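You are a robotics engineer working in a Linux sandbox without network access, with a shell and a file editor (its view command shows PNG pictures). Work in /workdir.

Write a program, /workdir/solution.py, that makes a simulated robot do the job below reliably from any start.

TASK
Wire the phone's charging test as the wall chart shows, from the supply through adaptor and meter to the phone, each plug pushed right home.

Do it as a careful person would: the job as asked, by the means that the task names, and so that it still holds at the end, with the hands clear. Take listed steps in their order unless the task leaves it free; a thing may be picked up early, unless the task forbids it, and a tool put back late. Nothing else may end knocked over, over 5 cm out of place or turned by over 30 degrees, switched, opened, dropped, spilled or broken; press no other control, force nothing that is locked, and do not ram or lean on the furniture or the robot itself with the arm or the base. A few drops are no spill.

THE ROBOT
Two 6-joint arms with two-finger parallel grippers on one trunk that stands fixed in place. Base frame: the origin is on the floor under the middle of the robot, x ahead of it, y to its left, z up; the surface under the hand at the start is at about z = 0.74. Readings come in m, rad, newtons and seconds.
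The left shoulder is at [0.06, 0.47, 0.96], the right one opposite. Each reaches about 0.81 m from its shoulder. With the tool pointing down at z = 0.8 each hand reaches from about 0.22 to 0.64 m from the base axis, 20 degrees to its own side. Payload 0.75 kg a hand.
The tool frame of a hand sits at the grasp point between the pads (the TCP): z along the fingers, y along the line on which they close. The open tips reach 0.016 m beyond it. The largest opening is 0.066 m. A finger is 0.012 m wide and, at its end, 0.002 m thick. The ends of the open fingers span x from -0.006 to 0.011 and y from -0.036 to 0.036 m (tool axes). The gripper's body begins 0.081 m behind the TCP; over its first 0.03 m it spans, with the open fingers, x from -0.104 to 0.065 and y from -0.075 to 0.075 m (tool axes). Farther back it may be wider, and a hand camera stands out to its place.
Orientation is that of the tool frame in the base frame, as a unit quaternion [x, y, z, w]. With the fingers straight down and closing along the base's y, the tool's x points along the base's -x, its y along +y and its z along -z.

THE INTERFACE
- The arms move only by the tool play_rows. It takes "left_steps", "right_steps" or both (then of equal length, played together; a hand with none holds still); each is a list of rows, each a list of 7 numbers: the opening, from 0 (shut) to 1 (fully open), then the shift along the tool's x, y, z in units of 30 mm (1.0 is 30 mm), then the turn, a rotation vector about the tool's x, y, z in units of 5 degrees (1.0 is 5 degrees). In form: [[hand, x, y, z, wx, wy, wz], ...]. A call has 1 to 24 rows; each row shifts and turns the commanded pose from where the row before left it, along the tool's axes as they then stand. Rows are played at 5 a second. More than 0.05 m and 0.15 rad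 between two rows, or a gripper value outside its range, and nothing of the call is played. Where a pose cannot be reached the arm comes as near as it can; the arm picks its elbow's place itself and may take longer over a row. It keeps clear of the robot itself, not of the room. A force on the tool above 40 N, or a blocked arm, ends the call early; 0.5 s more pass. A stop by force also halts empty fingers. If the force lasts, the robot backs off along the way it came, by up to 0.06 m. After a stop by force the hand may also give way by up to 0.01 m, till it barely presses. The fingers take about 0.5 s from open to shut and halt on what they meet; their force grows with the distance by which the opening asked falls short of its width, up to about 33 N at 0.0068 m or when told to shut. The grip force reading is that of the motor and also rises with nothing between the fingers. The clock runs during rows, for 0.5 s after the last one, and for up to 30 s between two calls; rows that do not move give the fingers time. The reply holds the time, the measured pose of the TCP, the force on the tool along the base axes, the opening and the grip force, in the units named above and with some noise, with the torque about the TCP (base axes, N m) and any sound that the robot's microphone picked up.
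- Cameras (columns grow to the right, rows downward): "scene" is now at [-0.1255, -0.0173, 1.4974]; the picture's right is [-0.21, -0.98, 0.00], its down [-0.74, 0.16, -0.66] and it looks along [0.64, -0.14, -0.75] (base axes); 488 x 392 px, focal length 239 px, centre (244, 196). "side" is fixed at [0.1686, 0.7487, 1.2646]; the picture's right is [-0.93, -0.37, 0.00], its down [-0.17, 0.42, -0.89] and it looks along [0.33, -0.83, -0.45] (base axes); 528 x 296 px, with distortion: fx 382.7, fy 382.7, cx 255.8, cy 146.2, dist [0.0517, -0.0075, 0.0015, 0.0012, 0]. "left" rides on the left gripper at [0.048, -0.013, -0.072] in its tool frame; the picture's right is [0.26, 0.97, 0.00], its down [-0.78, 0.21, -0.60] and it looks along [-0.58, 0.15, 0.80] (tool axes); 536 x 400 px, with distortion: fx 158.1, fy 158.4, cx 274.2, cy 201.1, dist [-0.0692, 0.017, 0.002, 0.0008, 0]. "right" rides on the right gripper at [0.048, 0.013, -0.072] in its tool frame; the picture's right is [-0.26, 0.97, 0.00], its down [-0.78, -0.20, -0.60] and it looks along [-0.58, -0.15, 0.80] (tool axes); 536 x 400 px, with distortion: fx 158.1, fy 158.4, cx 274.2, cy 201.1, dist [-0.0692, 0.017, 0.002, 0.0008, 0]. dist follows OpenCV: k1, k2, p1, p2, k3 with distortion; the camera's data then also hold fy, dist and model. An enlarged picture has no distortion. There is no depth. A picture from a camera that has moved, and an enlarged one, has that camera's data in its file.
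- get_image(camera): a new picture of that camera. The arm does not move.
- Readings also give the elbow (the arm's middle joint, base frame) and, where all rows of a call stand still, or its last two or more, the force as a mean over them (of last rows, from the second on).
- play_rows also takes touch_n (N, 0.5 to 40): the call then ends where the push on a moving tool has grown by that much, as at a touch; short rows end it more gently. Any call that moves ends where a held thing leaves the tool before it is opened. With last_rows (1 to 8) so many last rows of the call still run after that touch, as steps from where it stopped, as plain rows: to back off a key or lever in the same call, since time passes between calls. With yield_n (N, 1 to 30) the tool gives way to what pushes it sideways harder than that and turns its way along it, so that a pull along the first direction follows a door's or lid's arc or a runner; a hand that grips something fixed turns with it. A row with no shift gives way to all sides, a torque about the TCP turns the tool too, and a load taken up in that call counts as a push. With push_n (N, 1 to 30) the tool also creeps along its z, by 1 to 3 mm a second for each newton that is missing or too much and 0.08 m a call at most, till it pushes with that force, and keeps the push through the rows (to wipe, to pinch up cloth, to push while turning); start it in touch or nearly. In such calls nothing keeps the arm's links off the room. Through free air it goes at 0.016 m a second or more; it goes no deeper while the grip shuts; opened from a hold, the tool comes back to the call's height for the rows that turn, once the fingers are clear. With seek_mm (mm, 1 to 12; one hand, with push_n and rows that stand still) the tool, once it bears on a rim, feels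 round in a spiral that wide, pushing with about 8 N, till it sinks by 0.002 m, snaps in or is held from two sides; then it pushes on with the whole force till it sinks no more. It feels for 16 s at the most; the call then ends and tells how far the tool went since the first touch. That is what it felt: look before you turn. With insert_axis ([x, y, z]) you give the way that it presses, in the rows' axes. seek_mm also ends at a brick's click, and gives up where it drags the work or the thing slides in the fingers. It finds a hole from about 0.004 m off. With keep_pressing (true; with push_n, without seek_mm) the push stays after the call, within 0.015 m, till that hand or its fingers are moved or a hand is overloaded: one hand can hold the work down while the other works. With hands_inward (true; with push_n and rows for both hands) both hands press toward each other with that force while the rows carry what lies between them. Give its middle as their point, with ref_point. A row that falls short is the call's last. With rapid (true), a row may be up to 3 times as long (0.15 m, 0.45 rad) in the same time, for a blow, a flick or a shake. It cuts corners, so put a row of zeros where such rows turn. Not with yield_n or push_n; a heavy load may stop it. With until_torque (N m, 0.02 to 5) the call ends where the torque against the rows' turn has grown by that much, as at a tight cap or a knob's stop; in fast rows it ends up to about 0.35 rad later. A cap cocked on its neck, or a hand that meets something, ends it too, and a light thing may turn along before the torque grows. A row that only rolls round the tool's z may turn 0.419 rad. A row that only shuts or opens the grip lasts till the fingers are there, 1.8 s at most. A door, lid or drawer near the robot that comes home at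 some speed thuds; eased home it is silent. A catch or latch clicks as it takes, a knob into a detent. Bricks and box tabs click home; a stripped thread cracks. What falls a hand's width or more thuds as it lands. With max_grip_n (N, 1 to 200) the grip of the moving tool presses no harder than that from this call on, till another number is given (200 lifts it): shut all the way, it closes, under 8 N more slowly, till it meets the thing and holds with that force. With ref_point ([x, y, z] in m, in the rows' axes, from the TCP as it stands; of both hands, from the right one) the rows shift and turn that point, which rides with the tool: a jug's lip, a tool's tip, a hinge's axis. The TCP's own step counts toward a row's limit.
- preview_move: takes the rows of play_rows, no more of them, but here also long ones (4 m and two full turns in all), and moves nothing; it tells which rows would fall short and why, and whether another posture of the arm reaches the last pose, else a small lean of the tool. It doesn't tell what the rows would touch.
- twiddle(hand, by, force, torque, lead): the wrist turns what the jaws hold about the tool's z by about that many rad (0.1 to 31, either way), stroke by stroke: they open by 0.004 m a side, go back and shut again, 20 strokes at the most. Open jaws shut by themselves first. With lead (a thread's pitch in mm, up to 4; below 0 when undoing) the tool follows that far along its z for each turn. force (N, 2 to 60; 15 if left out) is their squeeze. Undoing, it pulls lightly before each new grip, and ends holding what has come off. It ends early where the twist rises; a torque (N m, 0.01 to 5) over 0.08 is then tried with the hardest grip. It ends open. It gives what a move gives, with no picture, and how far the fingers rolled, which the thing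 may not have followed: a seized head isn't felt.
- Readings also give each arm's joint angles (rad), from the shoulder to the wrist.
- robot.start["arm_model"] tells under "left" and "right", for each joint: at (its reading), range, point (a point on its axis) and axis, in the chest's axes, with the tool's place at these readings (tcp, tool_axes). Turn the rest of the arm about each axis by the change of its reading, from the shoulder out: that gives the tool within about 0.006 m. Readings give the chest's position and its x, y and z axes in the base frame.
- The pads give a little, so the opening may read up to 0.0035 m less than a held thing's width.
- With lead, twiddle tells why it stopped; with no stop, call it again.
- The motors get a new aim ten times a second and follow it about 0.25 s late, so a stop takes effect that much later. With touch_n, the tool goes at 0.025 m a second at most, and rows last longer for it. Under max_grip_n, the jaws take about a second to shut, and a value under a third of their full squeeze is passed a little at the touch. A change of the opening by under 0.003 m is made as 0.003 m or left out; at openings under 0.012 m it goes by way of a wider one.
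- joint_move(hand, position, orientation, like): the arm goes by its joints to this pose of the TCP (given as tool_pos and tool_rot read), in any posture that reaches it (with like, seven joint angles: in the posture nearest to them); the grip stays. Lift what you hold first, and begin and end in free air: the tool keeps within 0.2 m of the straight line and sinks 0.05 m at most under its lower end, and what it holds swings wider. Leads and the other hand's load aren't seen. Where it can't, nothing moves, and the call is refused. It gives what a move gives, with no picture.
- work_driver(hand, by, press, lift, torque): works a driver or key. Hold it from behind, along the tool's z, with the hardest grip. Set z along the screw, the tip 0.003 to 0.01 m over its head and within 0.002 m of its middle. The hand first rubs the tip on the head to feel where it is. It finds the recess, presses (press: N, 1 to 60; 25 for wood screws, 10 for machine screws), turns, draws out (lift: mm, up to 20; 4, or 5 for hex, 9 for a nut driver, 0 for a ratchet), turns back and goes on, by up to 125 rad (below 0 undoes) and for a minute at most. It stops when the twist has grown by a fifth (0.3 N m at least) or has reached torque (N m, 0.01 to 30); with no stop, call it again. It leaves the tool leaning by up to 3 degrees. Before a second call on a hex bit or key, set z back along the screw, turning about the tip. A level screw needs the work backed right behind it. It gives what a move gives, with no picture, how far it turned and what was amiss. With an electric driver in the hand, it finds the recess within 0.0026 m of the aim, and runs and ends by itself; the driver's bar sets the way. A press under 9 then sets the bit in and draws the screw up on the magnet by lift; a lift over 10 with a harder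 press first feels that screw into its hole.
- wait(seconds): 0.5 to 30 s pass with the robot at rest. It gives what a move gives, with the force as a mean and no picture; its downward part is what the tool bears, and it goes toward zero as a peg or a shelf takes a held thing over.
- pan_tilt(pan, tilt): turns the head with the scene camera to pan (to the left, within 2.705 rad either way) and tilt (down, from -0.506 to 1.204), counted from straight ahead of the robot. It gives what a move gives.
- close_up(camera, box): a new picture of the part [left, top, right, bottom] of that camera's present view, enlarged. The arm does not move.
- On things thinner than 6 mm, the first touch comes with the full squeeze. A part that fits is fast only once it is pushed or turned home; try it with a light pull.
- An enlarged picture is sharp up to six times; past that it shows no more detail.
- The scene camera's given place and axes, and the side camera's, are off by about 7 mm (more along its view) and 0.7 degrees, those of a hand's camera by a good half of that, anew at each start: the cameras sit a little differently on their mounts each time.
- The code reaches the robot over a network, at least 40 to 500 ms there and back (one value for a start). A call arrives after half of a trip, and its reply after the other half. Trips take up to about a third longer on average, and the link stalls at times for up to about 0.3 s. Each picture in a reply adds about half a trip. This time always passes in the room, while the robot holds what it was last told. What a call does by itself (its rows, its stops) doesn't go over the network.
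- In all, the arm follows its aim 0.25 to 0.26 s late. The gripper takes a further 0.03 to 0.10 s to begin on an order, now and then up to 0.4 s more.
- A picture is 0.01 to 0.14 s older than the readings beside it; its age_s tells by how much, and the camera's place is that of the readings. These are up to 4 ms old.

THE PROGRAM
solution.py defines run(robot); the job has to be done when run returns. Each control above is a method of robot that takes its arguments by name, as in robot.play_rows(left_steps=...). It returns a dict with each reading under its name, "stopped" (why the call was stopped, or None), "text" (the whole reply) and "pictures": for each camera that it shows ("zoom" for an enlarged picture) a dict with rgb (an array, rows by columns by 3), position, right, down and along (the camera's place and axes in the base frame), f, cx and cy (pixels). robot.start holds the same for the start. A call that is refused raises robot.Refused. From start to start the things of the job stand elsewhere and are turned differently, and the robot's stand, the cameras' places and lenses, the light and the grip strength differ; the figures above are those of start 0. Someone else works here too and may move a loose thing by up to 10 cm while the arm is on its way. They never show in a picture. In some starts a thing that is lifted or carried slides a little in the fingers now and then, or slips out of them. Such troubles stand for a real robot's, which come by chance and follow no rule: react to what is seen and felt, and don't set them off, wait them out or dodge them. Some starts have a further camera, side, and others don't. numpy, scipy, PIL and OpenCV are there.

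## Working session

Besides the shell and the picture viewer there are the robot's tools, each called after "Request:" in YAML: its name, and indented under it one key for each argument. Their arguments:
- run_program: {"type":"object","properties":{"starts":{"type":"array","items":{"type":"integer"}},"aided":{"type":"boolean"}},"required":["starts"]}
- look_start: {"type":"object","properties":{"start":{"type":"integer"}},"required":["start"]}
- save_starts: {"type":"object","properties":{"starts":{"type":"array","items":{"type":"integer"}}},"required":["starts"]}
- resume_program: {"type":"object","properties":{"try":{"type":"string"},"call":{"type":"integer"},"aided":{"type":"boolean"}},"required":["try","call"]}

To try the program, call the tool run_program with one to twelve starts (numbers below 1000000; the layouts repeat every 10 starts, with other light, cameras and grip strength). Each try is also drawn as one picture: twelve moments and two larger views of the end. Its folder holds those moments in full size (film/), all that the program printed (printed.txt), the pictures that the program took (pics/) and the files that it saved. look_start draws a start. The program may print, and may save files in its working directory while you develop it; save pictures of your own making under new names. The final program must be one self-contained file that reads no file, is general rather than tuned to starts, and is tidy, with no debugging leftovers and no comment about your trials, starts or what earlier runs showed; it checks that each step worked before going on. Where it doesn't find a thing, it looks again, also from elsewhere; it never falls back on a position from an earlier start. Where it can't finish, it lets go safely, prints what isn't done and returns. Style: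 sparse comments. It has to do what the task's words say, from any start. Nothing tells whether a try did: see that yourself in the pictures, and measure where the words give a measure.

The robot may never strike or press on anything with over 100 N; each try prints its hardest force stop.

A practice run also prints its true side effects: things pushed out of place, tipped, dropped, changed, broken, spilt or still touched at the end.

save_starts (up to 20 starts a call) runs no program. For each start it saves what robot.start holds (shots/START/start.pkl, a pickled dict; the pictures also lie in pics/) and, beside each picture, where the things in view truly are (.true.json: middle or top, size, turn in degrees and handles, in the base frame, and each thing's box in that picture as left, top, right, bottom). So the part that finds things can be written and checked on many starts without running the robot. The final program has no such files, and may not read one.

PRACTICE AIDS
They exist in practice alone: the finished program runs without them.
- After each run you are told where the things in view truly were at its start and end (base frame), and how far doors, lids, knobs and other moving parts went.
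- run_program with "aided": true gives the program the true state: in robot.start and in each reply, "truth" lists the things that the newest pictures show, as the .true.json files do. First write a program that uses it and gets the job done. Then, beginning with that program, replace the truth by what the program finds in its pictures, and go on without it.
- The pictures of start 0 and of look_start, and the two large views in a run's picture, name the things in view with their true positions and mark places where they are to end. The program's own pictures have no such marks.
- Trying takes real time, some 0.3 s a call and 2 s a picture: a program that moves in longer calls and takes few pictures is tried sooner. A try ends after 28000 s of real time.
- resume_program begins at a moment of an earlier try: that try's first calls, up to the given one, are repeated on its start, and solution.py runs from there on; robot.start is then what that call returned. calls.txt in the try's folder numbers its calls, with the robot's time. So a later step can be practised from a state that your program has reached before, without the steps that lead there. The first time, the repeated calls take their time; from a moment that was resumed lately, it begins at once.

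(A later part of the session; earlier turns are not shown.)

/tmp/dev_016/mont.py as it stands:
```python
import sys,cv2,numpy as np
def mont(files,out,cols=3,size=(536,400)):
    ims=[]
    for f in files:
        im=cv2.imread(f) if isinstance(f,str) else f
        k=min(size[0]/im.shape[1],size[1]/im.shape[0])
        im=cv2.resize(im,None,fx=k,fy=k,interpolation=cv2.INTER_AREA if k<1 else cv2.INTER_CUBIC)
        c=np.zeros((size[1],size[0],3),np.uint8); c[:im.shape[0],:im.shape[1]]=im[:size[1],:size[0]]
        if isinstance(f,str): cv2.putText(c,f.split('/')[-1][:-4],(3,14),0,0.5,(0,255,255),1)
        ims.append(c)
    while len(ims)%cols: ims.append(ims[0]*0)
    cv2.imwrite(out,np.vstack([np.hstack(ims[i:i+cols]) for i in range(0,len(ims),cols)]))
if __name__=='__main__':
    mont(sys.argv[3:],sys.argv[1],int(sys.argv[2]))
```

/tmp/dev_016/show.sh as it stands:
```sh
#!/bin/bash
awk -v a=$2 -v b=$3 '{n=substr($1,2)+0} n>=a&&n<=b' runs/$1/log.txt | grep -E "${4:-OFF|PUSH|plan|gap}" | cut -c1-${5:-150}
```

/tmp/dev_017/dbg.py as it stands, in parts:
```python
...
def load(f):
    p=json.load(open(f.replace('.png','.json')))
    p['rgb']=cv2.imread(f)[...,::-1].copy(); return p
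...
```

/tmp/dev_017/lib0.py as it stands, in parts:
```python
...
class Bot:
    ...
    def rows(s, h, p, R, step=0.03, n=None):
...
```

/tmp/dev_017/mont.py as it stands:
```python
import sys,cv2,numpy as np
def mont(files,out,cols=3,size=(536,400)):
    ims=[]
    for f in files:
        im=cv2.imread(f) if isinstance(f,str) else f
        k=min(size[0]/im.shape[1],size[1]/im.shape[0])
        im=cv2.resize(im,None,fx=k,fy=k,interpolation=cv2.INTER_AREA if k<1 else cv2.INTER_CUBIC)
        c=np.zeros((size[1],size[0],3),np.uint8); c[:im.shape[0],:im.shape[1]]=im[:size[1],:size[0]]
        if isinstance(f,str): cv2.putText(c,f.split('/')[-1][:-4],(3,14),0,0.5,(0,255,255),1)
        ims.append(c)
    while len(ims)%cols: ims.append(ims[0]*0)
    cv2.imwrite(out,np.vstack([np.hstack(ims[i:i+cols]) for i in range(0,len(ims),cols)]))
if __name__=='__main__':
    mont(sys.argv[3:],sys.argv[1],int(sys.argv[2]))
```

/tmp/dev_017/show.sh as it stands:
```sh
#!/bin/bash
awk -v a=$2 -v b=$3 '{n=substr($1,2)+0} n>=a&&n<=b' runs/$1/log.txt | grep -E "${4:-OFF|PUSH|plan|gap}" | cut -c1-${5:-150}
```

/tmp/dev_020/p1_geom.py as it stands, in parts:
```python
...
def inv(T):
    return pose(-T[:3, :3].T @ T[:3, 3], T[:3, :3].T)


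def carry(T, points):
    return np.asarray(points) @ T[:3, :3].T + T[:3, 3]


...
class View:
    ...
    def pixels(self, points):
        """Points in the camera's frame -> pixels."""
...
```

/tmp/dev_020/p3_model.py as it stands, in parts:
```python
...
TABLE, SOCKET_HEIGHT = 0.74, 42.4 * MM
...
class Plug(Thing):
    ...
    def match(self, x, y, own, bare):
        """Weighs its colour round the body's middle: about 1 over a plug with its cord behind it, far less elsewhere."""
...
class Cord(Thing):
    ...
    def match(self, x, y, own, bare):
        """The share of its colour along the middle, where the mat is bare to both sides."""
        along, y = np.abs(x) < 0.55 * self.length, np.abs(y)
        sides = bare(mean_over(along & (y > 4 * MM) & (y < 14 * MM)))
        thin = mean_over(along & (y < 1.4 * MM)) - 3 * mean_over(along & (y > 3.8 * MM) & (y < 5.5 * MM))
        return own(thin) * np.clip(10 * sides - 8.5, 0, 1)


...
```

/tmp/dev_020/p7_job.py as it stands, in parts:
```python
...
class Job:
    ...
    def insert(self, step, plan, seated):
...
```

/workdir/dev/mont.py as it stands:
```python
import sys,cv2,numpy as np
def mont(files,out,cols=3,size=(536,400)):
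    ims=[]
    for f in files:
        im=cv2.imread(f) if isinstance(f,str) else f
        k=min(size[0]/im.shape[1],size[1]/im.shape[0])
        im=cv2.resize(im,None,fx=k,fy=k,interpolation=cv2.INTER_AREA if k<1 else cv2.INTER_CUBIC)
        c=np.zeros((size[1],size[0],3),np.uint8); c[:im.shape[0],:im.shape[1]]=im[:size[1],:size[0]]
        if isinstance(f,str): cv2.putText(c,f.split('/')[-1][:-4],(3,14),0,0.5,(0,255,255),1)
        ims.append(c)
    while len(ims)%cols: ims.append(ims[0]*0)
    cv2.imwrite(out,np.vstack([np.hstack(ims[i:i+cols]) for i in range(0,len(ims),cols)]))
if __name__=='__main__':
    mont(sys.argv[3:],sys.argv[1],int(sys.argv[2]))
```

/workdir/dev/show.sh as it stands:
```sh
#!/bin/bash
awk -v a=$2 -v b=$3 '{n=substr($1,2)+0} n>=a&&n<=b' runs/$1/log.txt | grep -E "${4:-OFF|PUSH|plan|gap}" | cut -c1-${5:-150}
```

```bash
cd /workdir; dev/show.sh 021_start20 284 323 'held|OFF|PUSH|gap|device' 120 | head -50; cd runs/021_start20; grep -E "^\[(52|61|166)\]" log.txt | cut -c1-120;  python3 ../../dev/mont.py /tmp/m.png 2 s029_held.jpg s030_device.jpg s114_held.jpg s115_device.jpg
```

```text
[297] gap 9.8 [0.100 -0.800 -0.100]
[299] #219 held (0.825 94) [0.88 0.21 -0.02] [-0.96 -0.30 0.51]
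[301] #220 held (0.834 91) [0.262 0.108 0.199] [0.035 -0.496 -0.058]
[301] #221 device (0.852 224) [3.9 -13.2 1.4] [-4.0 1.3 -3.5] (0.806 44)
[301] OFF [-45.4 7.0 70.2] [4.0 -1.8 3.5] [0.3 -0.6 -6.8]
[304] #222 held (0.793 92) [0.014 -0.057 -0.041] [-0.024 0.052 0.016]
[304] #223 device (0.837 86) [-3.7 2.5 -2.7] [0.17 1.89 -0.34] (0.911 17)
[304] OFF [-15.3 -2.8 1.0] [-0.45 -1.57 0.40] [-5.4 4.7 4.1]
[306] #224 held (0.811 92) [-0.008 0.002 0.005] [-0.022 -0.055 -0.028]
[306] #225 device (0.823 80) [-0.14 1.14 0.49] [-0.179 -0.008 0.094] (0.834 15)
[306] OFF [-3.7 -1.3 -0.3] [0.264 0.172 -0.256] [-5.5 3.9 3.1]
[308] #226 held (0.785 94) [0.096 -0.098 -0.060] [-0.032 0.035 -0.221]
[308] #227 device (0.823 78) [0.132 -0.111 0.310] [0.050 -0.051 -0.064] (0.858 14)
[308] OFF [-3.38 0.28 -0.34] [0.065 -0.076 -0.279] [-5.4 3.4 3.4]
[310] #228 held (0.818 93) [-0.077 0.008 0.078] [-0.048 -0.078 0.018]
[310] #229 device (0.82 78) [0.57 0.14 0.82] [-0.064 -0.068 -0.028] (0.734 8)
[310] OFF [3.02 0.20 0.43] [0.237 0.026 -0.198] [-7.5 4.2 0.9]
[311] PUSH 8
[312] #230 held (0.821 93) [-0.090 0.043 -0.009] [-0.019 0.096 0.038]
[312] #231 device (0.803 78) [-0.39 0.80 -0.38] [-0.054 0.020 -0.013] (0.719 8)
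[312] OFF [6.5 0.1 0.3] [0.302 0.347 -0.027] [-12.5 4.2 3.0]
[313] PUSH 11
[314] #232 held (0.813 94) [-0.062 0.011 0.001] [0.022 0.008 0.052]
[314] #233 device (0.79 76) [0.501 0.146 0.299] [-0.008 -0.046 0.016] (0.664 7)
[314] OFF [10.0 0.2 0.3] [0.353 0.226 -0.395] [-15.2 5.9 3.9]
[315] PUSH 14
[316] #234 held (0.836 92) [0.181 0.036 -0.043] [-0.061 0.016 0.016]
[316] #235 device (0.764 76) [-0.50 -0.14 -1.01] [0.086 0.029 -0.050] (0.505 7)
[316] OFF [12.1 0.2 0.2] [0.450 0.310 -0.183] [-22.0 6.9 4.5]
[317] PUSH 17
[318] #236 held (0.827 92) [0.022 0.002 -0.027] [-0.026 0.010 0.023]
[318] #237 device (0.77 69) [-0.01 -0.00 1.11] [-0.124 -0.038 0.062] (0.588 6)
[318] OFF [16.4 0.2 0.3] [0.742 0.101 -0.267] [-17.7 4.9 -0.2]
[52] #29 held (0.788 97) [0.001 -0.020 0.011] [-0.015 -0.061 -0.051]
[52] #30 device (0.343 71) [0.177 -0.107 0.097] [-0.049 -0.006 0.030] (0.0184 12)
[52] OFF [0.89 0.39 -0.19] [-0.122 0.034 0.061] [-11.4 2.3 4.6]
[61] #37 held (0.776 97) [0.034 0.019 -0.011] [0.012 -0.068 0.018]
[61] #38 device (0.328 70) [-0.57 -0.05 -0.82] [0.159 0.028 -0.112] (0.00863 11)
[61] OFF [1.10 -0.23 -0.01] [0.177 0.199 -0.062] [-20.7 8.2 9.0]
[166] #114 held (0.783 94) [0.025 0.008 -0.018] [0.006 -0.022 0.011]
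[166] #115 device (0.398 64) [0.326 0.106 0.040] [0.018 -0.023 -0.022] (0.0526 12)
[166] OFF [1.13 -0.77 0.70] [-0.276 0.075 0.191] [-13.0 3.7 5.3]
```

View /tmp/m.png

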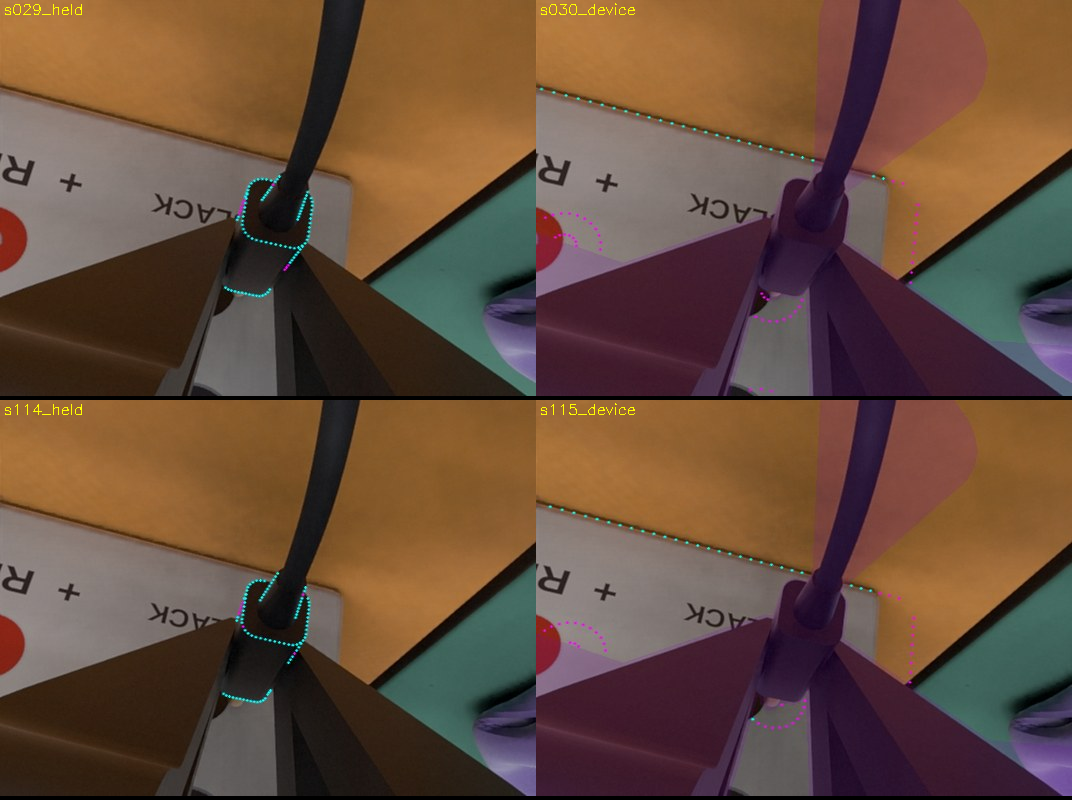

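```bash
cd /workdir; dev/show.sh 021_start20 32 46 'device' 120; dev/show.sh 021_start20 150 160 'device' 120; python3 - <<'E'
import re,glob,collections,numpy as np
S=collections.defaultdict(list)
for f in sorted(glob.glob('/workdir/runs/02[01]_*/log.txt')):
    dev=None
    for l in open(f):
        m=re.match(r'\[(\d+)\] ===== (\w+) (\w+) (\w+) (\S+)',l)
        if m: dev=m.group(4)+m.group(5)
        m=re.match(r'\[(\d+)\] #\d+ device \(([\d.e-]+) (\d+)\) \[(.*?)\] \[(.*?)\] \(([\d.e-]+) (\d+)\)',l)
        if m: S[dev].append((float(m.group(2)),int(m.group(3)),float(m.group(6)),int(m.group(7)),f.split('/')[3][-7:]))
for k,v in S.items():
    a=np.array([x[0] for x in v]); print(k,len(a),np.percentile(a,[0,2,5,25,50,75]).round(2), np.percentile([x[1] for x in v],[0,50]), collections.Counter(x[4] for x in v if x[0]<0.55))
E
```

```text
[34] #14 device (0.815 212) [0.3 3.8 -3.0] [6.0 -1.6 -3.6] (0.702 36)
[37] #16 device (0.305 64) [1.25 -0.37 2.41] [-0.274 -0.244 0.214] (0.00687 33)
[39] #18 device (0.321 73) [-0.73 0.02 -1.10] [0.102 0.106 -0.068] (0.0207 10)
[41] #20 device (0.312 74) [-0.330 0.204 -0.270] [0.059 0.043 -0.020] (0.0107 19)
[43] #22 device (0.333 71) [-0.71 -0.14 -0.92] [0.141 0.038 -0.096] (0.0194 15)
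[45] #24 device (0.337 71) [0.365 0.178 0.605] [-0.086 -0.007 0.057] (0.00542 9)
[151] #101 device (0.81 206) [-4.2 2.2 -4.0] [0.35 0.87 -0.39] (0.708 39)
[154] #103 device (0.32 60) [0.48 0.07 0.84] [-0.054 -0.085 0.034] (0.00494 31)
[156] #105 device (0.424 61) [-0.127 -0.167 -0.162] [-0.049 -0.009 0.035] (0.0277 15)
[158] #107 device (0.418 62) [-0.485 0.263 -0.647] [0.139 0.138 -0.114] (0.00853 15)
[160] #109 device (0.414 63) [0.165 0.265 0.223] [-0.035 0.012 0.023] (0.00572 14)
supply- 235 [0.3  0.32 0.33 0.4  0.76 0.8 ] [42. 69.] Counter({'start20': 95})
adaptor- 88 [0.47 0.55 0.59 0.76 0.8  0.83] [30.  62.5] Counter({'start18': 1, 'start20': 1, 'start22': 1})
supply+ 87 [0.41 0.44 0.46 0.57 0.67 0.73] [55. 78.] Counter({'start17': 8, 'start19': 7, 'start18': 4, 'start14': 1, 'start23': 1})
adaptor+ 97 [0.47 0.48 0.51 0.57 0.63 0.69] [44. 87.] Counter({'start20': 12, 'start19': 3, 'start23': 2, 'start14': 1, 'start15': 1})
adaptorOUT 90 [0.38 0.43 0.44 0.49 0.55 0.62] [43. 71.] Counter({'start22': 10, 'start15': 8, 'start20': 7, 'start16': 6, 'start17': 5, 'start19': 4, 'start14': 3, 'start18': 1, 'start21': 1})
meterIN 86 [0.52 0.6  0.62 0.68 0.76 0.79] [34. 83.] Counter({'start14': 1})
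meterOUT 85 [0.39 0.52 0.54 0.6  0.65 0.7 ] [35. 50.] Counter({'start22': 3, 'start15': 2, 'start20': 1})
phoneIN 137 [0.42 0.58 0.6  0.7  0.75 0.8 ] [35. 83.] Counter({'start18': 1, 'start21': 1})
```

```bash
cd /workdir; f(){ grep -E "^\[$2\] #[0-9]+ device" runs/$1/log.txt | sed -E 's/.*#([0-9]+) .*/\1/' | head -1 | xargs printf "runs/$1/s%03d_device.jpg"; }; dev/show.sh 021_start22 200 229 'device|held|OFF|PUSH|TEXT' 150 | tail -32; python3 dev/mont.py /tmp/m.png 2 $(f 021_start22 210) $(f 020_start17 124) $(f 021_start20 484) $(f 020_start15 212)
```

```text
[204] #121 device (0.733 81) [1.62 1.89 -0.14] [-0.460 0.144 -0.519] (0.798 42)
[204] OFF [-20.2 -2.3 0.3] [0.577 0.057 0.514] [-7.0 7.7 3.7]
[206] #122 held (0.881 102) [0.019 0.061 0.194] [-0.049 -0.589 0.018]
[206] #123 device (0.539 80) [-0.71 -0.61 1.26] [0.090 -0.262 0.319] (0.781 17)
[206] OFF [-2.82 0.83 -0.95] [-0.177 -0.313 -0.285] [-7.3 7.3 3.4]
[208] #124 held (0.855 101) [-0.146 -0.102 0.214] [-0.009 -0.253 -0.134]
[208] #125 device (0.549 85) [-0.499 0.121 0.433] [0.171 -0.325 0.170] (0.727 20)
[208] OFF [-3.19 -0.25 0.22] [-0.178 0.062 -0.361] [-6.8 6.6 3.7]
[210] #126 held (0.899 100) [0.08 -0.01 0.88] [-0.1 -4.7 -0.1]
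[210] #127 device (0.381 73) [-0.46 0.08 -0.87] [-0.072 0.070 0.070] (0.00359 1)
[210] OFF [2.43 -0.75 1.04] [-0.1 -4.5 -0.5] [-8.4 2.9 0.9]
[211] PUSH 8
[212] #128 held (0.866 100) [-0.27 -0.03 0.87] [-0.07 -2.90 0.07]
[212] #129 device (0.456 73) [0.557 -0.763 0.379] [-0.015 0.012 0.009] (0 0)
[212] OFF [4.3 -0.6 1.0] [0.16 -3.18 -0.43] [-20.2 11.6 5.9]
[213] PUSH 11
[214] #130 held (0.852 97) [-0.33 -0.03 1.32] [-0.1 -5.3 0.2]
[214] #131 device (0.457 72) [-0.145 0.192 -0.078] [-0.008 0.030 0.072] (0.0632 1)
[214] OFF [4.4 -0.8 1.0] [0.4 -5.6 -0.5] [-27.5 15.5 6.6]
[215] PUSH 14
[216] #132 held (0.838 99) [-0.48 0.36 1.28] [0.2 -6.0 1.3]
[216] #133 device (0.454 66) [0.572 -0.306 0.367] [0.111 0.029 -0.050] (0.149 1)
[216] OFF [4.5 -0.4 0.9] [0.7 -6.4 0.6] [-27.9 12.9 6.3]
[217] PUSH 17
[218] #134 held (0.866 102) [-2.17 -0.26 1.28] [0.1 -4.3 -1.7]
[218] #135 device (0.436 67) [0.108 -0.564 0.065] [-0.059 0.059 0.124] (0.0725 2)
[218] OFF [5.2 -0.5 0.6] [0.6 -5.1 -2.2] [-35.1 14.6 5.5]
[219] TEXT (stopped in row 3 (left hand): the force on the tool passed its limit at 40 N (the readings are from after the stop); the commanded pose is
[219] PUSH 20
[220] #136 held (0.82 105) [-0.84 0.03 0.04] [0.24 1.74 -0.10]
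[220] #137 device (0.439 67) [0.450 0.360 0.723] [-0.049 0.025 0.177] (0 0)
[220] OFF [6.6 -0.3 0.4] [0.61 -1.25 -0.49] [5.4 -6.1 4.4][ WARN:0@0.012] global loadsave.cpp:275 findDecoder imread_('runs/020_start17/s000_device.jpg'): can't open/read file: check file path/integrity
Traceback (most recent call last):
  File "/workdir/dev/mont.py", line 14, in <module>
    mont(sys.argv[3:],sys.argv[1],int(sys.argv[2]))
    ~~~~^^^^^^^^^^^^^^^^^^^^^^^^^^^^^^^^^^^^^^^^^^^
  File "/workdir/dev/mont.py", line 6, in mont
    k=min(size[0]/im.shape[1],size[1]/im.shape[0])
                  ^^^^^^^^
AttributeError: 'NoneType' object has no attribute 'shape'
```

```bash
cd /workdir; python3 dev/mont.py /tmp/m.png 2 runs/021_start22/s125_device.jpg runs/021_start22/s127_device.jpg runs/021_start22/s133_device.jpg runs/021_start22/s134_held.jpg; dev/show.sh 021_start22 219 232 . 250 | grep -v -E "#" | head
```

```text
[219] TEXT (stopped in row 3 (left hand): the force on the tool passed its limit at 40 N (the readings are from after the stop); the commanded pose is now the measured one)
[219] PUSH 20
[220] OFF [6.6 -0.3 0.4] [0.61 -1.25 -0.49] [5.4 -6.1 4.4]
[224] settle 1.86 [-4.2 8.3 5.2]
[229] SETBACK the plug has shifted too far in the fingers
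[229] ===== white wide adaptor OUT
[232] beside black 4.2
[232] plan left 35/0 0.277 [0.95 0.73 1.70 -1.10 0.38 1.62] [0.78 0.74 1.50 -0.80 0.58 1.40]
```

View /tmp/m.png

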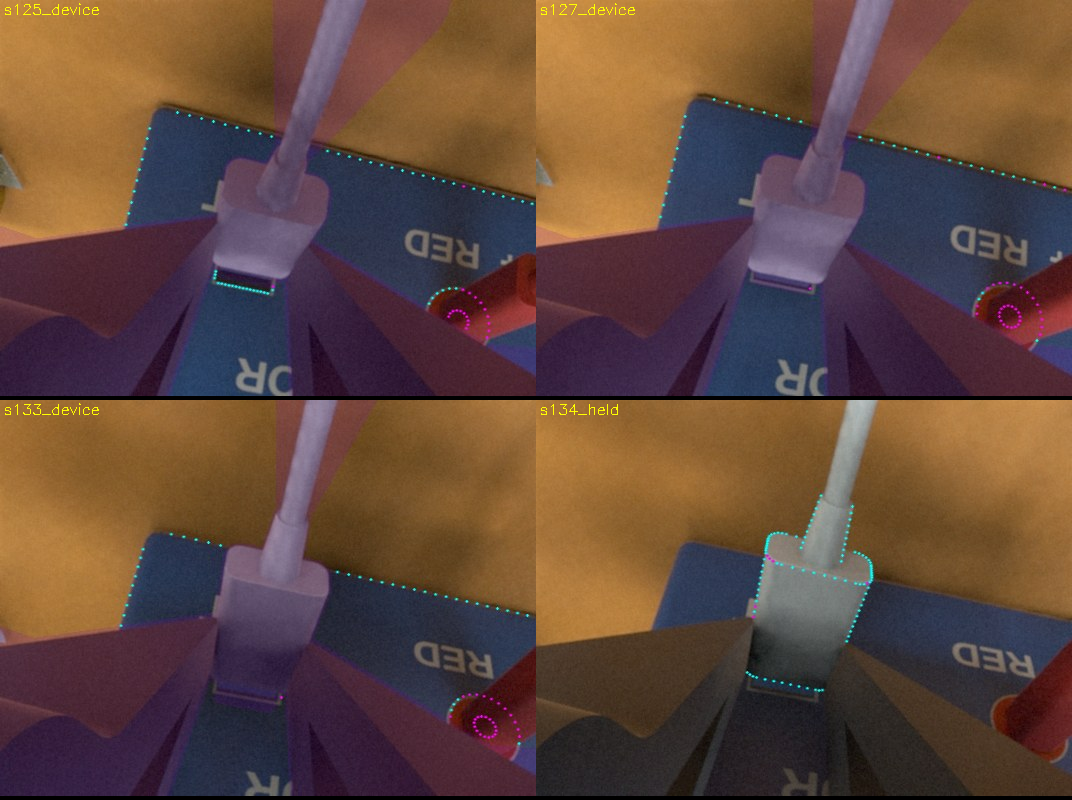

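```bash
cd /workdir; for a in "020_start17 318 360" "020_start15 322 360" "021_start20 648 697" "021_start22 358 382" "021_start16 438 480"; do echo "== $a"; dev/show.sh $a 'OFF|TAP|PUSH|TEXT' 200 | sed -E 's/^\[[0-9]+\] //' | awk '/^OFF/{printf "%s %s %s %s | ", $2,$3,$4,$6; next} /^TAP/{printf "T "; next} /^PUSH/{printf "P%s ", $2; next} {printf "%s ", substr($0,1,30)} END{print ""}'; done
```

```text
== 020_start17 318 360
[-36.2 0.1 72.4] -0.33 | [-19.5 -5.6 1.8] 0.93 | T [-4.6 0.8 1.8] 0.227 | T [-3.8 -0.6 0.1] -0.187 | T [0.37 1.80 -0.11] -0.220 | T [0.67 1.23 0.48] -2.14 | P8 [1.00 1.42 0.28] -2.70 | T [0.73 1.46 1.92] -0.98 | T [0.78 1.21 1.83] -0.160 | T [0.36 1.45 2.22] -1.60 | T [0.68 0.96 2.75] -4.3 | T [-0.33 2.31 -0.36] -0.278 | T [0.81 0.83 1.79] -2.10 | T [0.23 1.31 1.41] -1.58 | T [0.75 0.05 1.00] -1.65 | T [0.12 1.40 2.01] -3.43 | T [-0.28 0.72 -2.07] -0.709 | T [1.19 0.98 2.73] -3.22 | T [0.91 -0.06 -0.12] -0.155 | P8 [2.28 0.71 1.98] -2.43 | TEXT (heard: snap) P11 [6.4 0.6 2.2] -0.666 | 
== 020_start15 322 360
[-22.9 -1.1 -0.2] -1.63 | T [-3.37 -0.16 0.39] -0.775 | T [-3.7 0.3 0.5] -0.335 | T [4.3 -2.5 2.1] 0.83 | T [1.6 -0.7 3.7] 0.88 | T [-0.19 -0.00 1.11] 1.35 | T [-0.80 0.18 1.54] 0.368 | T [-1.05 -0.14 2.30] -3.44 | T [-0.19 -0.90 1.08] -1.66 | T [-0.33 1.33 1.17] -3.03 | T [-0.97 0.19 0.38] -1.37 | P8 [1.58 0.46 1.53] -3.9 | P11 [2.75 0.27 0.78] -2.85 | P14 [3.27 0.87 3.44] -11.9 | T [1.2 -4.8 -5.7] 5.1 | T [1.65 -1.58 0.07] -1.19 | P8 [3.9 -0.8 -0.1] -0.203 | TEXT (heard: snap) P11 [7.4 -0.6 0.0] 0.004 | 
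== 021_start20 648 697
[-19.3 -4.8 2.1] 0.083 | T [-4.7 0.0 0.5] 0.352 | T [-3.7 1.2 0.2] 0.136 | T [0.71 1.10 0.72] -0.627 | P8 [0.76 1.07 1.44] -5.4 | T [0.37 1.69 2.03] -2.34 | T [-0.29 2.25 -2.29] 1.80 | T [1.06 0.87 1.98] -4.2 | T [0.126 -0.703 0.698] 0.205 | P8 [0.005 -0.677 0.026] -4.4 | T [1.10 1.18 1.03] -3.08 | T [0.62 1.62 1.57] -3.6 | T [0.2 0.3 -3.8] 1.07 | T [2.41 0.43 0.38] 0.131 | P8 [5.1 0.3 0.7] -0.541 | P11 [6.8 0.2 0.5] -0.001 | P14 [6.8 0.2 0.6] -0.045 | P17 [6.9 0.1 0.8] -1.49 | P20 [7.0 0.2 0.6] -0.769 | TEXT (heard: pop) T [2.57 0.64 0.43] -0.295 | P8 [3.7 0.4 0.4] -0.438 | TEXT (heard: snap) P11 [6.9 0.3 0.6] -0.511 | 
== 021_start22 358 382
[-27.0 3.3 3.8] -0.30 | T [-4.2 -3.9 -0.5] -0.085 | T [-3.25 0.70 0.66] -0.018 | T [1.30 1.33 1.17] -0.85 | T [0.97 1.61 1.66] -1.94 | T [0.33 -1.73 -0.99] 1.88 | T [0.83 0.97 1.73] -2.47 | T [-0.14 -0.37 -2.37] 0.98 | T [0.760 -0.473 0.631] -0.609 | P8 [3.13 0.36 0.78] -0.520 | TEXT (heard: snap) P11 [6.4 0.3 1.5] -1.48 | 
== 021_start16 438 480
[-25.0 0.4 3.7] -0.94 | T [-3.9 -0.9 -1.0] 0.241 | T [-2.54 -0.16 0.30] 0.439 | T [0.86 1.01 0.70] -0.88 | P8 [0.93 0.77 0.28] -4.7 | T [0.659 0.762 0.437] -1.13 | P8 [0.601 0.707 0.443] -2.50 | T [0.78 0.26 1.32] -2.47 | T [-0.04 -0.83 -1.88] -0.395 | T [0.68 -0.02 1.45] -2.63 | T [-0.13 -0.68 -1.68] -0.435 | T [0.66 1.20 2.45] -6.6 | T [0.03 -1.19 -1.64] 0.93 | T [0.378 -0.699 -0.748] 1.87 | P8 [3.29 0.65 2.45] -7.4 | P11 [3.38 0.69 3.12] -11.7 | 
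```

```bash
cd /workdir; for a in "020_start17 322 360" "021_start16 442 480" "021_start22 362 382"; do echo "== $a"; dev/show.sh $a 'OFF|TAP|PUSH|held' 200 | sed -E 's/^\[[0-9]+\] //; s/#[0-9]+ held \([^)]*\)/H/' | awk '/^TAP|^PUSH/{printf "\n%-26s", $0; next} {printf " %-52s", substr($0,1,52)} END{print ""}'; done
```

```text
== 020_start17 322 360

TAP False [0.200 0.200]    H [-0.372 -0.051 0.097] [-0.037 0.189 -0.218]        OFF [-4.6 0.8 1.8] [-0.078 0.227 -0.178] [-6.2 -5.5 
TAP False [0.200 0.200]    H [-0.250 0.012 0.228] [0.019 -0.267 -0.119]         OFF [-3.8 -0.6 0.1] [0.014 -0.187 0.086] [-6.1 -5.5 
TAP True [0.200 0.200]     H [-0.199 -0.024 0.095] [0.065 -0.512 -0.142]        OFF [0.37 1.80 -0.11] [0.050 -0.220 0.072] [-9.9 -1.
TAP True [0.000 0.200]     H [0.015 0.010 0.528] [-0.03 -2.10 0.26]             OFF [0.67 1.23 0.48] [0.16 -2.14 0.22] [-12.7 -4.8 5
PUSH 8                     H [-0.037 0.071 0.595] [-0.00 -2.60 0.12]            OFF [1.00 1.42 0.28] [-0.41 -2.70 0.59] [-22.4 -12.0
TAP True [-0.200 0.000]    H [-0.148 0.003 0.703] [0.01 -0.98 -0.28]            OFF [0.73 1.46 1.92] [-0.08 -0.98 0.07] [-9.5 -3.1 2
TAP True [-0.200 0.000]    H [-0.277 0.023 0.111] [0.021 0.100 -0.089]          OFF [0.78 1.21 1.83] [-0.092 -0.160 0.375] [-14.9 -7
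TAP True [-0.200 0.000]    H [-0.215 0.009 0.616] [0.02 -1.56 -0.06]            OFF [0.36 1.45 2.22] [-0.08 -1.60 -0.02] [-16.5 -8.0
TAP True [-0.200 0.000]    H [-0.23 0.02 1.10] [-0.0 -4.2 0.0]                  OFF [0.68 0.96 2.75] [0.1 -4.3 -0.0] [-14.5 -6.5 4.1
TAP True [-0.200 0.000]    H [-0.488 0.086 -0.116] [0.010 -0.079 0.078]         OFF [-0.33 2.31 -0.36] [0.262 -0.278 0.179] [-11.8 -
TAP True [-0.200 0.000]    H [0.025 0.008 0.256] [-0.01 -1.44 0.01]             OFF [0.81 0.83 1.79] [0.50 -2.10 -0.16] [-13.5 -5.2 
TAP True [-0.200 0.000]    H [0.020 -0.013 0.146] [0.10 -1.13 0.02]             OFF [0.23 1.31 1.41] [0.35 -1.58 0.14] [-19.9 -8.1 6
TAP True [-0.200 0.000]    H [-0.354 0.062 0.393] [-0.02 -1.59 0.01]            OFF [0.75 0.05 1.00] [-0.03 -1.65 0.21] [-16.0 -6.9 
TAP True [-0.200 -0.200]   H [0.03 0.01 0.83] [0.11 -3.27 0.12]                 OFF [0.12 1.40 2.01] [0.31 -3.43 0.15] [-22.4 -11.3 
TAP True [-0.200 -0.200]   H [0.099 0.010 0.190] [0.092 -0.667 0.056]           OFF [-0.28 0.72 -2.07] [0.220 -0.709 -0.059] [-20.8 
TAP True [-0.200 -0.200]   H [-0.150 0.052 0.722] [0.06 -2.98 0.17]             OFF [1.19 0.98 2.73] [0.19 -3.22 0.13] [-15.3 -4.8 6
TAP True [-0.200 -0.200]   H [0.067 0.000 -0.140] [0.034 0.148 -0.029]          OFF [0.91 -0.06 -0.12] [0.205 -0.155 -0.273] [-23.2 
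PUSH 8                     H [-0.235 -0.018 0.395] [0.07 -2.48 -0.07]           OFF [2.28 0.71 1.98] [-0.23 -2.43 0.06] [-22.4 -10.7
PUSH 11                    H [-0.035 -0.012 -0.012] [0.082 -0.248 0.013]        OFF [6.4 0.6 2.2] [-0.251 -0.666 0.332] [-24.4 -9.5 
== 021_start16 442 480

TAP False [0.200 0.200]    H [-0.314 -0.057 -0.015] [0.005 0.314 -0.320]        OFF [-2.54 -0.16 0.30] [-0.170 0.439 -0.083] [-6.7 -
TAP True [0.200 0.200]     H [0.057 -0.030 0.392] [0.10 -1.12 -0.05]            OFF [0.86 1.01 0.70] [-0.18 -0.88 0.05] [-15.6 -8.4 
PUSH 8                     H [-0.44 -0.01 0.96] [0.1 -4.6 0.1]                  OFF [0.93 0.77 0.28] [-0.4 -4.7 0.5] [-19.5 -6.8 6.4
TAP True [0.000 0.000]     H [-0.189 0.023 0.388] [0.07 -1.02 0.02]             OFF [0.659 0.762 0.437] [0.03 -1.13 0.35] [-12.8 -4.
PUSH 8                     H [-0.237 0.001 0.698] [0.08 -2.58 -0.03]            OFF [0.601 0.707 0.443] [-0.18 -2.50 0.47] [-18.9 -7
TAP True [0.000 -0.200]    H [-0.034 0.050 0.791] [0.10 -2.34 0.21]             OFF [0.78 0.26 1.32] [-0.38 -2.47 0.45] [-10.6 -3.2 
TAP True [0.000 -0.200]    H [-0.006 0.027 0.069] [0.048 -0.218 0.060]          OFF [-0.04 -0.83 -1.88] [-0.037 -0.395 -0.630] [-11.
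TAP True [0.000 -0.200]    H [-0.139 0.107 0.584] [0.11 -2.34 0.26]             OFF [0.68 -0.02 1.45] [0.00 -2.63 0.73] [-11.8 -5.9 
TAP True [0.000 -0.200]    H [0.063 0.054 0.142] [0.052 -0.511 0.154]           OFF [-0.13 -0.68 -1.68] [0.084 -0.435 0.121] [-15.8 
TAP True [0.000 -0.200]    H [-0.51 0.35 1.71] [0.5 -6.5 0.9]                   OFF [0.66 1.20 2.45] [0.4 -6.6 1.2] [-15.2 -6.7 2.5]
TAP True [0.000 -0.200]    H [0.094 -0.080 -0.416] [-0.06 0.82 -0.29]           OFF [0.03 -1.19 -1.64] [-0.14 0.93 -0.33] [-15.6 -6.
TAP True [0.000 -0.200]    H [0.09 -0.09 -0.96] [0.03 1.95 -0.03]               OFF [0.378 -0.699 -0.748] [0.02 1.87 -0.23] [-15.3 -
PUSH 8                     H [-0.70 0.19 2.43] [0.1 -8.0 0.3]                   OFF [3.29 0.65 2.45] [-0.1 -7.4 -0.1] [-13.3 -2.6 7.
PUSH 11                    H [-1.56 0.19 2.47] [0.0 -11.7 0.6]                  OFF [3.38 0.69 3.12] [-0.2 -11.7 1.1] [-25.1 -9.1 6.
== 021_start22 362 382
 H [-0.102 0.114 0.045] [0.038 0.010 0.296]           OFF [-4.2 -3.9 -0.5] [-0.265 -0.085 0.241] [-6.7 -4.
TAP False [0.200 0.200]    H [-0.186 0.154 0.084] [-0.042 0.060 0.220]          OFF [-3.25 0.70 0.66] [-0.113 -0.018 0.269] [-7.4 -5
TAP True [0.200 0.200]     H [-0.286 0.048 0.611] [-0.00 -1.13 0.03]            OFF [1.30 1.33 1.17] [-0.03 -0.85 0.37] [-11.9 -4.8 
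TAP True [0.200 0.200]     H [-0.238 0.124 0.738] [-0.03 -2.10 0.13]            OFF [0.97 1.61 1.66] [-0.16 -1.94 0.21] [-14.9 -7.2 
TAP True [0.200 0.200]     H [-0.256 0.080 -0.657] [0.04 1.82 0.04]             OFF [0.33 -1.73 -0.99] [0.01 1.88 -0.01] [-15.2 -6.7
TAP True [0.200 0.200]     H [-0.07 0.10 0.93] [0.03 -2.35 0.19]                OFF [0.83 0.97 1.73] [-0.09 -2.47 0.53] [-9.0 -3.7 2
TAP True [0.200 0.200]     H [-0.238 0.040 -0.438] [0.05 1.11 -0.01]            OFF [-0.14 -0.37 -2.37] [-0.06 0.98 -0.02] [-14.9 -5
TAP True [0.200 0.200]     H [0.104 0.005 -0.013] [0.028 -0.467 0.015]          OFF [0.760 -0.473 0.631] [0.200 -0.609 0.204] [-11.7
PUSH 8                     H [-0.082 -0.002 0.112] [0.022 -0.234 -0.012]        OFF [3.13 0.36 0.78] [-0.160 -0.520 0.215] [-19.8 -8
PUSH 11                    H [-0.079 0.030 0.534] [0.08 -1.17 0.04]             OFF [6.4 0.3 1.5] [-0.30 -1.48 0.84] [-16.3 -3.7 2.3
```

```bash
cd /workdir; cat > dev/insock.py <<'E'
import re,glob,collections,numpy as np,sys
S=collections.defaultdict(list)
for f in sorted(sum([glob.glob(a+'/log.txt') for a in sys.argv[1:]],[])):
    dev=None; rows=[]
    def flush():
        if dev and rows:
            taps=[r for r in rows if r[0]=='T']; inn=[r[1] for r in rows if r[0]=='P' and r[1][0]>3]
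            if inn: S[dev].append((f.split('/')[-2][-7:],side,len(taps),taps[0][1] if taps else None,inn[0],inn[-1]))
    last=None
    for l in open(f):
        m=re.match(r'\[(\d+)\] ===== (\w+) (\w+) (\w+) (\S+)',l)
        if m: flush(); dev=m.group(4)+m.group(5); rows=[]
        if ' plan ' in l: side=l.split()[2][0]
        if 'TAP True' in l: last='T'
        elif 'TAP False' in l: last='l'
        elif 'PUSH' in l: last='P'
        m=re.match(r'\[(\d+)\] OFF \[(.*?)\] \[(.*?)\]',l)
        if m and last: rows.append((last,np.array((m.group(2)+' '+m.group(3)).split(),float))); last=None
    flush()
np.set_printoptions(precision=1,suppress=True,linewidth=200)
for k,v in S.items():
    a=np.array([x[5] for x in v]); b=np.array([x[4] for x in v]); print(k,len(v),'taps',[x[2] for x in v],'first-in',b[:,1:3].mean(0),b[:,1:3].std(0),'last',a[:,:3].mean(0),a[:,:3].std(0))
for k in ('phoneIN','meterIN'):
    for x in S[k]: print(k,x[0],x[1],x[2],x[3][:3] if x[3] is not None else '',x[4],x[5])
E
python3 dev/insock.py runs/02[01]_*
```

```text
supply- 10 taps [1, 1, 1, 1, 1, 1, 1, 1, 2, 1] first-in [ 0.  -0.3] [0.7 1.4] last [17.1  0.3  0.2] [0.5 0.5 0.2]
adaptor- 10 taps [1, 1, 1, 1, 1, 1, 1, 1, 1, 1] first-in [-0.  -0.1] [0.4 0.3] last [17.4  0.1 -0.3] [0.3 0.3 0.3]
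supply+ 10 taps [1, 1, 1, 1, 1, 1, 1, 1, 1, 1] first-in [-0.1  0.1] [0.3 0.5] last [16.7  0.   0.2] [1.7 0.3 0.6]
adaptor+ 10 taps [1, 1, 1, 1, 1, 1, 5, 1, 1, 1] first-in [ 0.3 -0.1] [0.3 0.2] last [16.9  0.3 -0.1] [0.5 0.3 0.2]
adaptorOUT 10 taps [1, 2, 2, 1, 2, 2, 1, 1, 1, 1] first-in [-0.1  0.6] [0.3 0.3] last [ 8.6 -0.1  0.5] [0.8 0.3 0.3]
meterIN 10 taps [1, 1, 2, 1, 1, 1, 2, 2, 1, 1] first-in [0.  0.1] [0.2 0.2] last [ 7.6 -0.1  0.1] [0.4 0.3 0.3]
meterOUT 10 taps [1, 2, 1, 1, 1, 1, 1, 1, 1, 1] first-in [0.1 0.6] [0.3 0.3] last [10.7 -0.3 -0. ] [1.1 0.5 0.6]
phoneIN 11 taps [1, 10, 14, 1, 9, 1, 1, 10, 1, 6, 1] first-in [0.4 1.1] [0.3 1.1] last [6.5 0.2 1.1] [1.1 0.4 0.9]
phoneIN start14 r 1 [1.1 1.1 1. ] [ 6.  -0.2  1.8 -0.2 -1.6  0.7] [ 6.  -0.2  1.8 -0.2 -1.6  0.7]
phoneIN start15 r 10 [ 4.3 -2.5  2.1] [  3.3   0.9   3.4   0.5 -11.9   2.2] [ 7.4 -0.6  0.  -0.   0.  -0.3]
phoneIN start17 r 14 [ 0.4  1.8 -0.1] [ 6.4  0.6  2.2 -0.3 -0.7  0.3] [ 6.4  0.6  2.2 -0.3 -0.7  0.3]
phoneIN start19 r 1 [1.6 1.3 1. ] [ 7.2  0.2  0.6 -0.1 -3.1  0.6] [ 7.2  0.2  0.6 -0.1 -3.1  0.6]
phoneIN start16 r 9 [0.9 1.  0.7] [ 3.3  0.7  2.5 -0.1 -7.4 -0.1] [  3.4   0.7   3.1  -0.2 -11.7   1.1]
phoneIN start16 r 1 [1.1 1.4 0.9] [ 3.6  0.4  0.  -0.2  0.2  0.7] [ 7.  -0.1  0.7 -0.1 -0.7  0.7]
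phoneIN start18 r 1 [1.7 0.7 0. ] [ 3.7 -0.1 -0.   0.1  0.1 -0.6] [ 6.4 -0.2  0.4  0.2 -0.1 -0.2]
phoneIN start20 r 10 [0.7 1.1 0.7] [ 5.1  0.3  0.7 -0.1 -0.5  0. ] [ 6.9  0.3  0.6 -0.3 -0.5  0.3]
phoneIN start21 r 1 [1.4 0.8 0.2] [ 3.4  0.8  0.1 -0.1  0.5 -0. ] [ 7.3  0.9  0.4 -0.  -0.3  0.2]
phoneIN start22 r 6 [1.3 1.3 1.2] [ 3.1  0.4  0.8 -0.2 -0.5  0.2] [ 6.4  0.3  1.5 -0.3 -1.5  0.8]
phoneIN start23 r 1 [ 0.8  1.3 -0.2] [ 6.7  0.4  0.5  0.  -0.7  0.2] [ 6.7  0.4  0.5  0.  -0.7  0.2]
meterIN start14 r 1 [2.  0.5 0. ] [ 4.3  0.  -0.1 -0.5  0.2 -0. ] [ 8.2 -0.4 -0.1 -0.4 -0.1  0.2]
meterIN start15 r 1 [ 1.2  1.3 -0.3] [ 7.4 -0.3 -0.2 -0.8  2.4  0.7] [ 7.4 -0.3 -0.2 -0.8  2.4  0.7]
meterIN start17 l 2 [ 0.9 -1.5  0.1] [ 3.3 -0.1  0.3  0.1  0.2  0.2] [ 7.3  0.2  0.3  0.3 -0.4  0.1]
meterIN start19 l 1 [ 1.8 -1.3  0.1] [ 7.6  0.3  0.5  0.5 -5.8 -0.8] [ 7.6  0.3  0.5  0.5 -5.8 -0.8]
meterIN start16 r 1 [ 1.8  1.2 -0.1] [ 4.2  0.   0.  -1.1 -5.1  1.3] [ 8.  -0.2 -0.1 -0.7 -0.6  0.9]
meterIN start18 r 1 [ 2.5  0.7 -0. ] [ 4.9  0.2 -0.2 -0.1 -1.6  0.3] [ 8.  -0.2 -0.2 -0.1  0.   0.4]
meterIN start20 r 2 [ 1.   3.1 -1.4] [ 3.7  0.1  0.2 -0.2 -1.6 -0. ] [ 7.6 -0.4  0.2 -0.2 -0.6 -0.1]
meterIN start21 r 2 [ 1.9  2.9 -0.8] [ 4.9  0.1  0.  -0.1 -2.8 -0.4] [ 8.1  0.1 -0.1 -0.2 -1.4 -0.2]
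meterIN start22 l 1 [ 1.1 -0.9  0.3] [ 6.8  0.2  0.5  0.4 -0.4 -0.4] [ 6.8  0.2  0.5  0.4 -0.4 -0.4]
meterIN start23 r 1 [ 0.7  1.3 -0. ] [ 7.3 -0.4  0.  -0.4  1.1  0.7] [ 7.3 -0.4  0.  -0.4  1.1  0.7]
```

```bash
cd /workdir; dev/show.sh 020_start17 316 360 'device' 130 | sed -n '1,6p;18,30p'; f(){ grep -E "^\[$2\] #[0-9]+ device" runs/$1/log.txt | sed -E 's/.*#([0-9]+) .*/\1/' | head -1 | xargs printf "runs/$1/s%03d_device.jpg"; }; python3 dev/mont.py /tmp/m.png 2 $(grep -E "#[0-9]+ device" runs/020_start17/log.txt | tail -21 | sed -E 's/.*#([0-9]+) .*/\1/' | sed -n '2p;7p;19p;21p' | xargs printf "runs/020_start17/s%03d_device.jpg ")
```

```text
[318] #183 device (0.733 115) [-4.9 -1.7 -1.2] [-0.90 0.31 0.10] (0.468 28)
[321] #185 device (0.669 75) [0.6 5.3 -2.2] [0.698 -0.782 0.750] (0 2)
[323] #187 device (0.702 88) [0.53 -0.41 -2.21] [-0.003 -0.046 -0.177] (0 0)
[325] #189 device (0.676 95) [0.156 0.007 0.620] [-0.092 -0.019 -0.110] (0.637 8)
[327] #191 device (0.696 87) [-0.07 0.36 -1.07] [0.043 0.037 -0.012] (0.0811 1)
[329] #193 device (0.712 89) [-0.368 0.650 -0.103] [0.028 0.003 0.002] (0 0)
[354] #217 device (0.85 46) [0.240 -0.205 0.067] [-0.059 -0.044 0.008] (0 0)
[356] #219 device (0.877 38) [-1.79 -0.06 -0.07] [-0.129 0.386 0.126] (0 0)
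[358] #221 device (0.878 43) [0.768 -0.123 -0.117] [-0.020 -0.059 -0.019] (0 0)
[360] #223 device (0.86 47) [0.529 -0.699 -0.293] [-0.051 -0.132 -0.057] (0 0)
```

View /tmp/m.png

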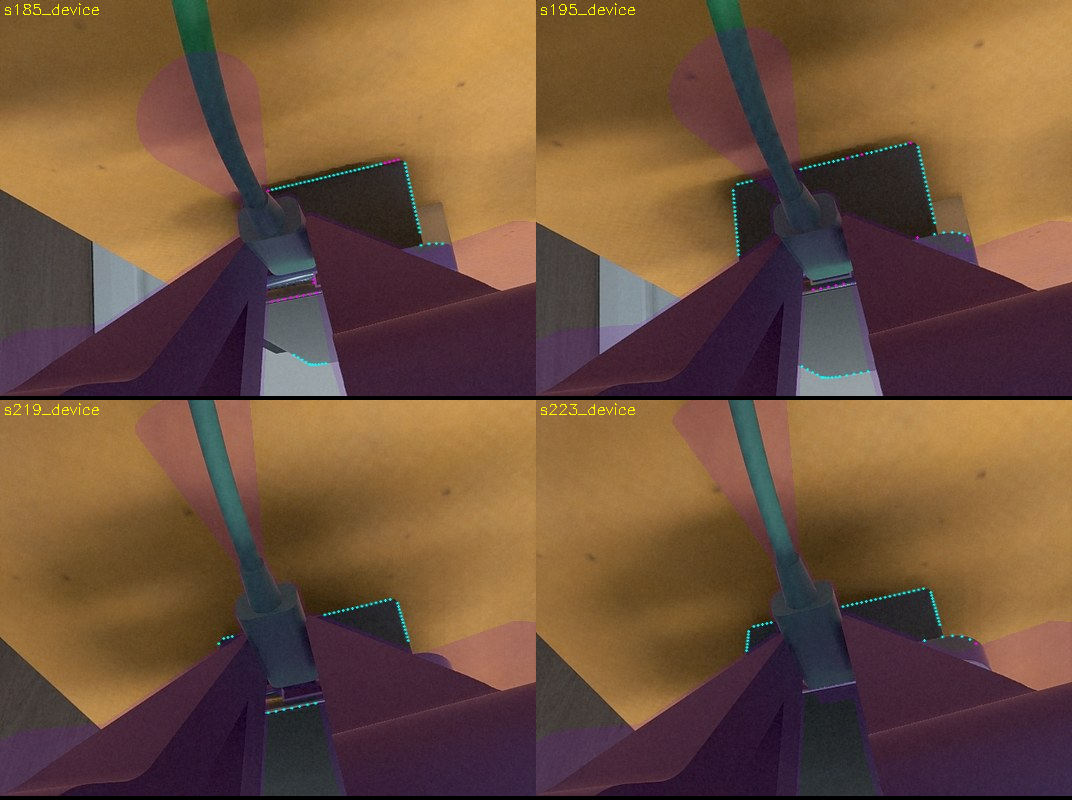

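```bash
cd /workdir; cat dev/dbg.py | head -40; cat > dev/ph.py <<'E'
import sys; sys.path.insert(0,'/workdir/dev')
from dbg import *
import pickle,glob
ims=[]
for run in sys.argv[2:]:
    L=[l for l in pickle.load(open(run+'/looks.pkl','rb')) if l['device']=='phone']
    for l in (L[0],L[1],L[3]):
        v=zoomview(run,l['n']) if 'zoomview' in globals() else None
        im=v.rgb[...,::-1]
        T=inv(l['pose']@l['mount'])@l['place']
        u=v.pixels(carry(T,SOCKET_HEIGHT*Z)); s=v.f[0]*0.022/carry(T,SOCKET_HEIGHT*Z)[2]
        M=np.array([[1,0,-(u[0]-s)],[0,1,-(u[1]-0.7*s)]])*(340/(2*s))
        c=cv2.warpAffine(np.ascontiguousarray(im),M,(340,238),flags=cv2.INTER_CUBIC)
        c=(255*(c/255.)**0.6).astype(np.uint8)
        cv2.putText(c,run[-7:]+' %d'%l['n'],(3,14),0,0.5,(0,255,255),1)
        ims.append(c)
mont(ims,'/tmp/m.png',int(sys.argv[1]),(340,238))
E
```

```text
import sys,json,glob,pickle,os,time
sys.path.insert(0,'/workdir/dev')
import numpy as np, cv2
np.set_printoptions(precision=4, suppress=True, linewidth=170)
from mont import mont
def parts(*names):
    g={}
    src=''.join(open(f).read() for n in names for f in sorted(glob.glob(f'/workdir/dev/p{n}_*.py')))
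    open('/tmp/sol.py','w').write(src)
    exec(compile(src,'/tmp/sol.py','exec'),g)
    return {k:v for k,v in g.items() if not k.startswith('__')}
def load(f):
    p=json.load(open(f.replace('.png','.json')))
    p['rgb']=cv2.imread(f)[...,::-1].copy(); return p
def draw(view,fit=None,k=2,pts=None,gain=1.0,label=None,hid=False):
    im=np.clip(255*(view.rgb[...,::-1]/255.0)**(1/gain),0,255).astype(np.uint8)
    if hid: im=np.where(view.hidden[...,None]>0,(im*0.7+np.array([50,0,50])).astype(np.uint8),im)
    im=cv2.resize(im,None,fx=k,fy=k,interpolation=cv2.INTER_CUBIC)
    def dot(u,c): cv2.circle(im,(int(((u[0]+.5)*k-.5)*8),int(((u[1]+.5)*k-.5)*8)),8,c,-1,cv2.LINE_AA,3)
    for ft in ([] if fit is None else fit if isinstance(fit,list) else [fit]):
        i=0
        for v,at in ft.drawn:
            if v is view:
                for u,a in zip(v.pixels(at),ft.agreement[i:i+len(at)]): dot(u,(255,255,0) if a>0.35 else (255,0,255))
            i+=len(at)
    if pts is not None:
        for u in pts:
            if np.all(np.abs(u)<5000): dot(u,(0,255,0))
    if label: cv2.putText(im,label,(3,16*k),0,0.5*k,(255,255,255),k)
    return im
def zoomfile(run,call):
    calls=[int(l.split()[0]) for l in open(run+'/calls.txt') if 'close_up' in l]
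    return sorted(glob.glob(run+'/pics/*_zoom.png'))[calls.index(call)]
```

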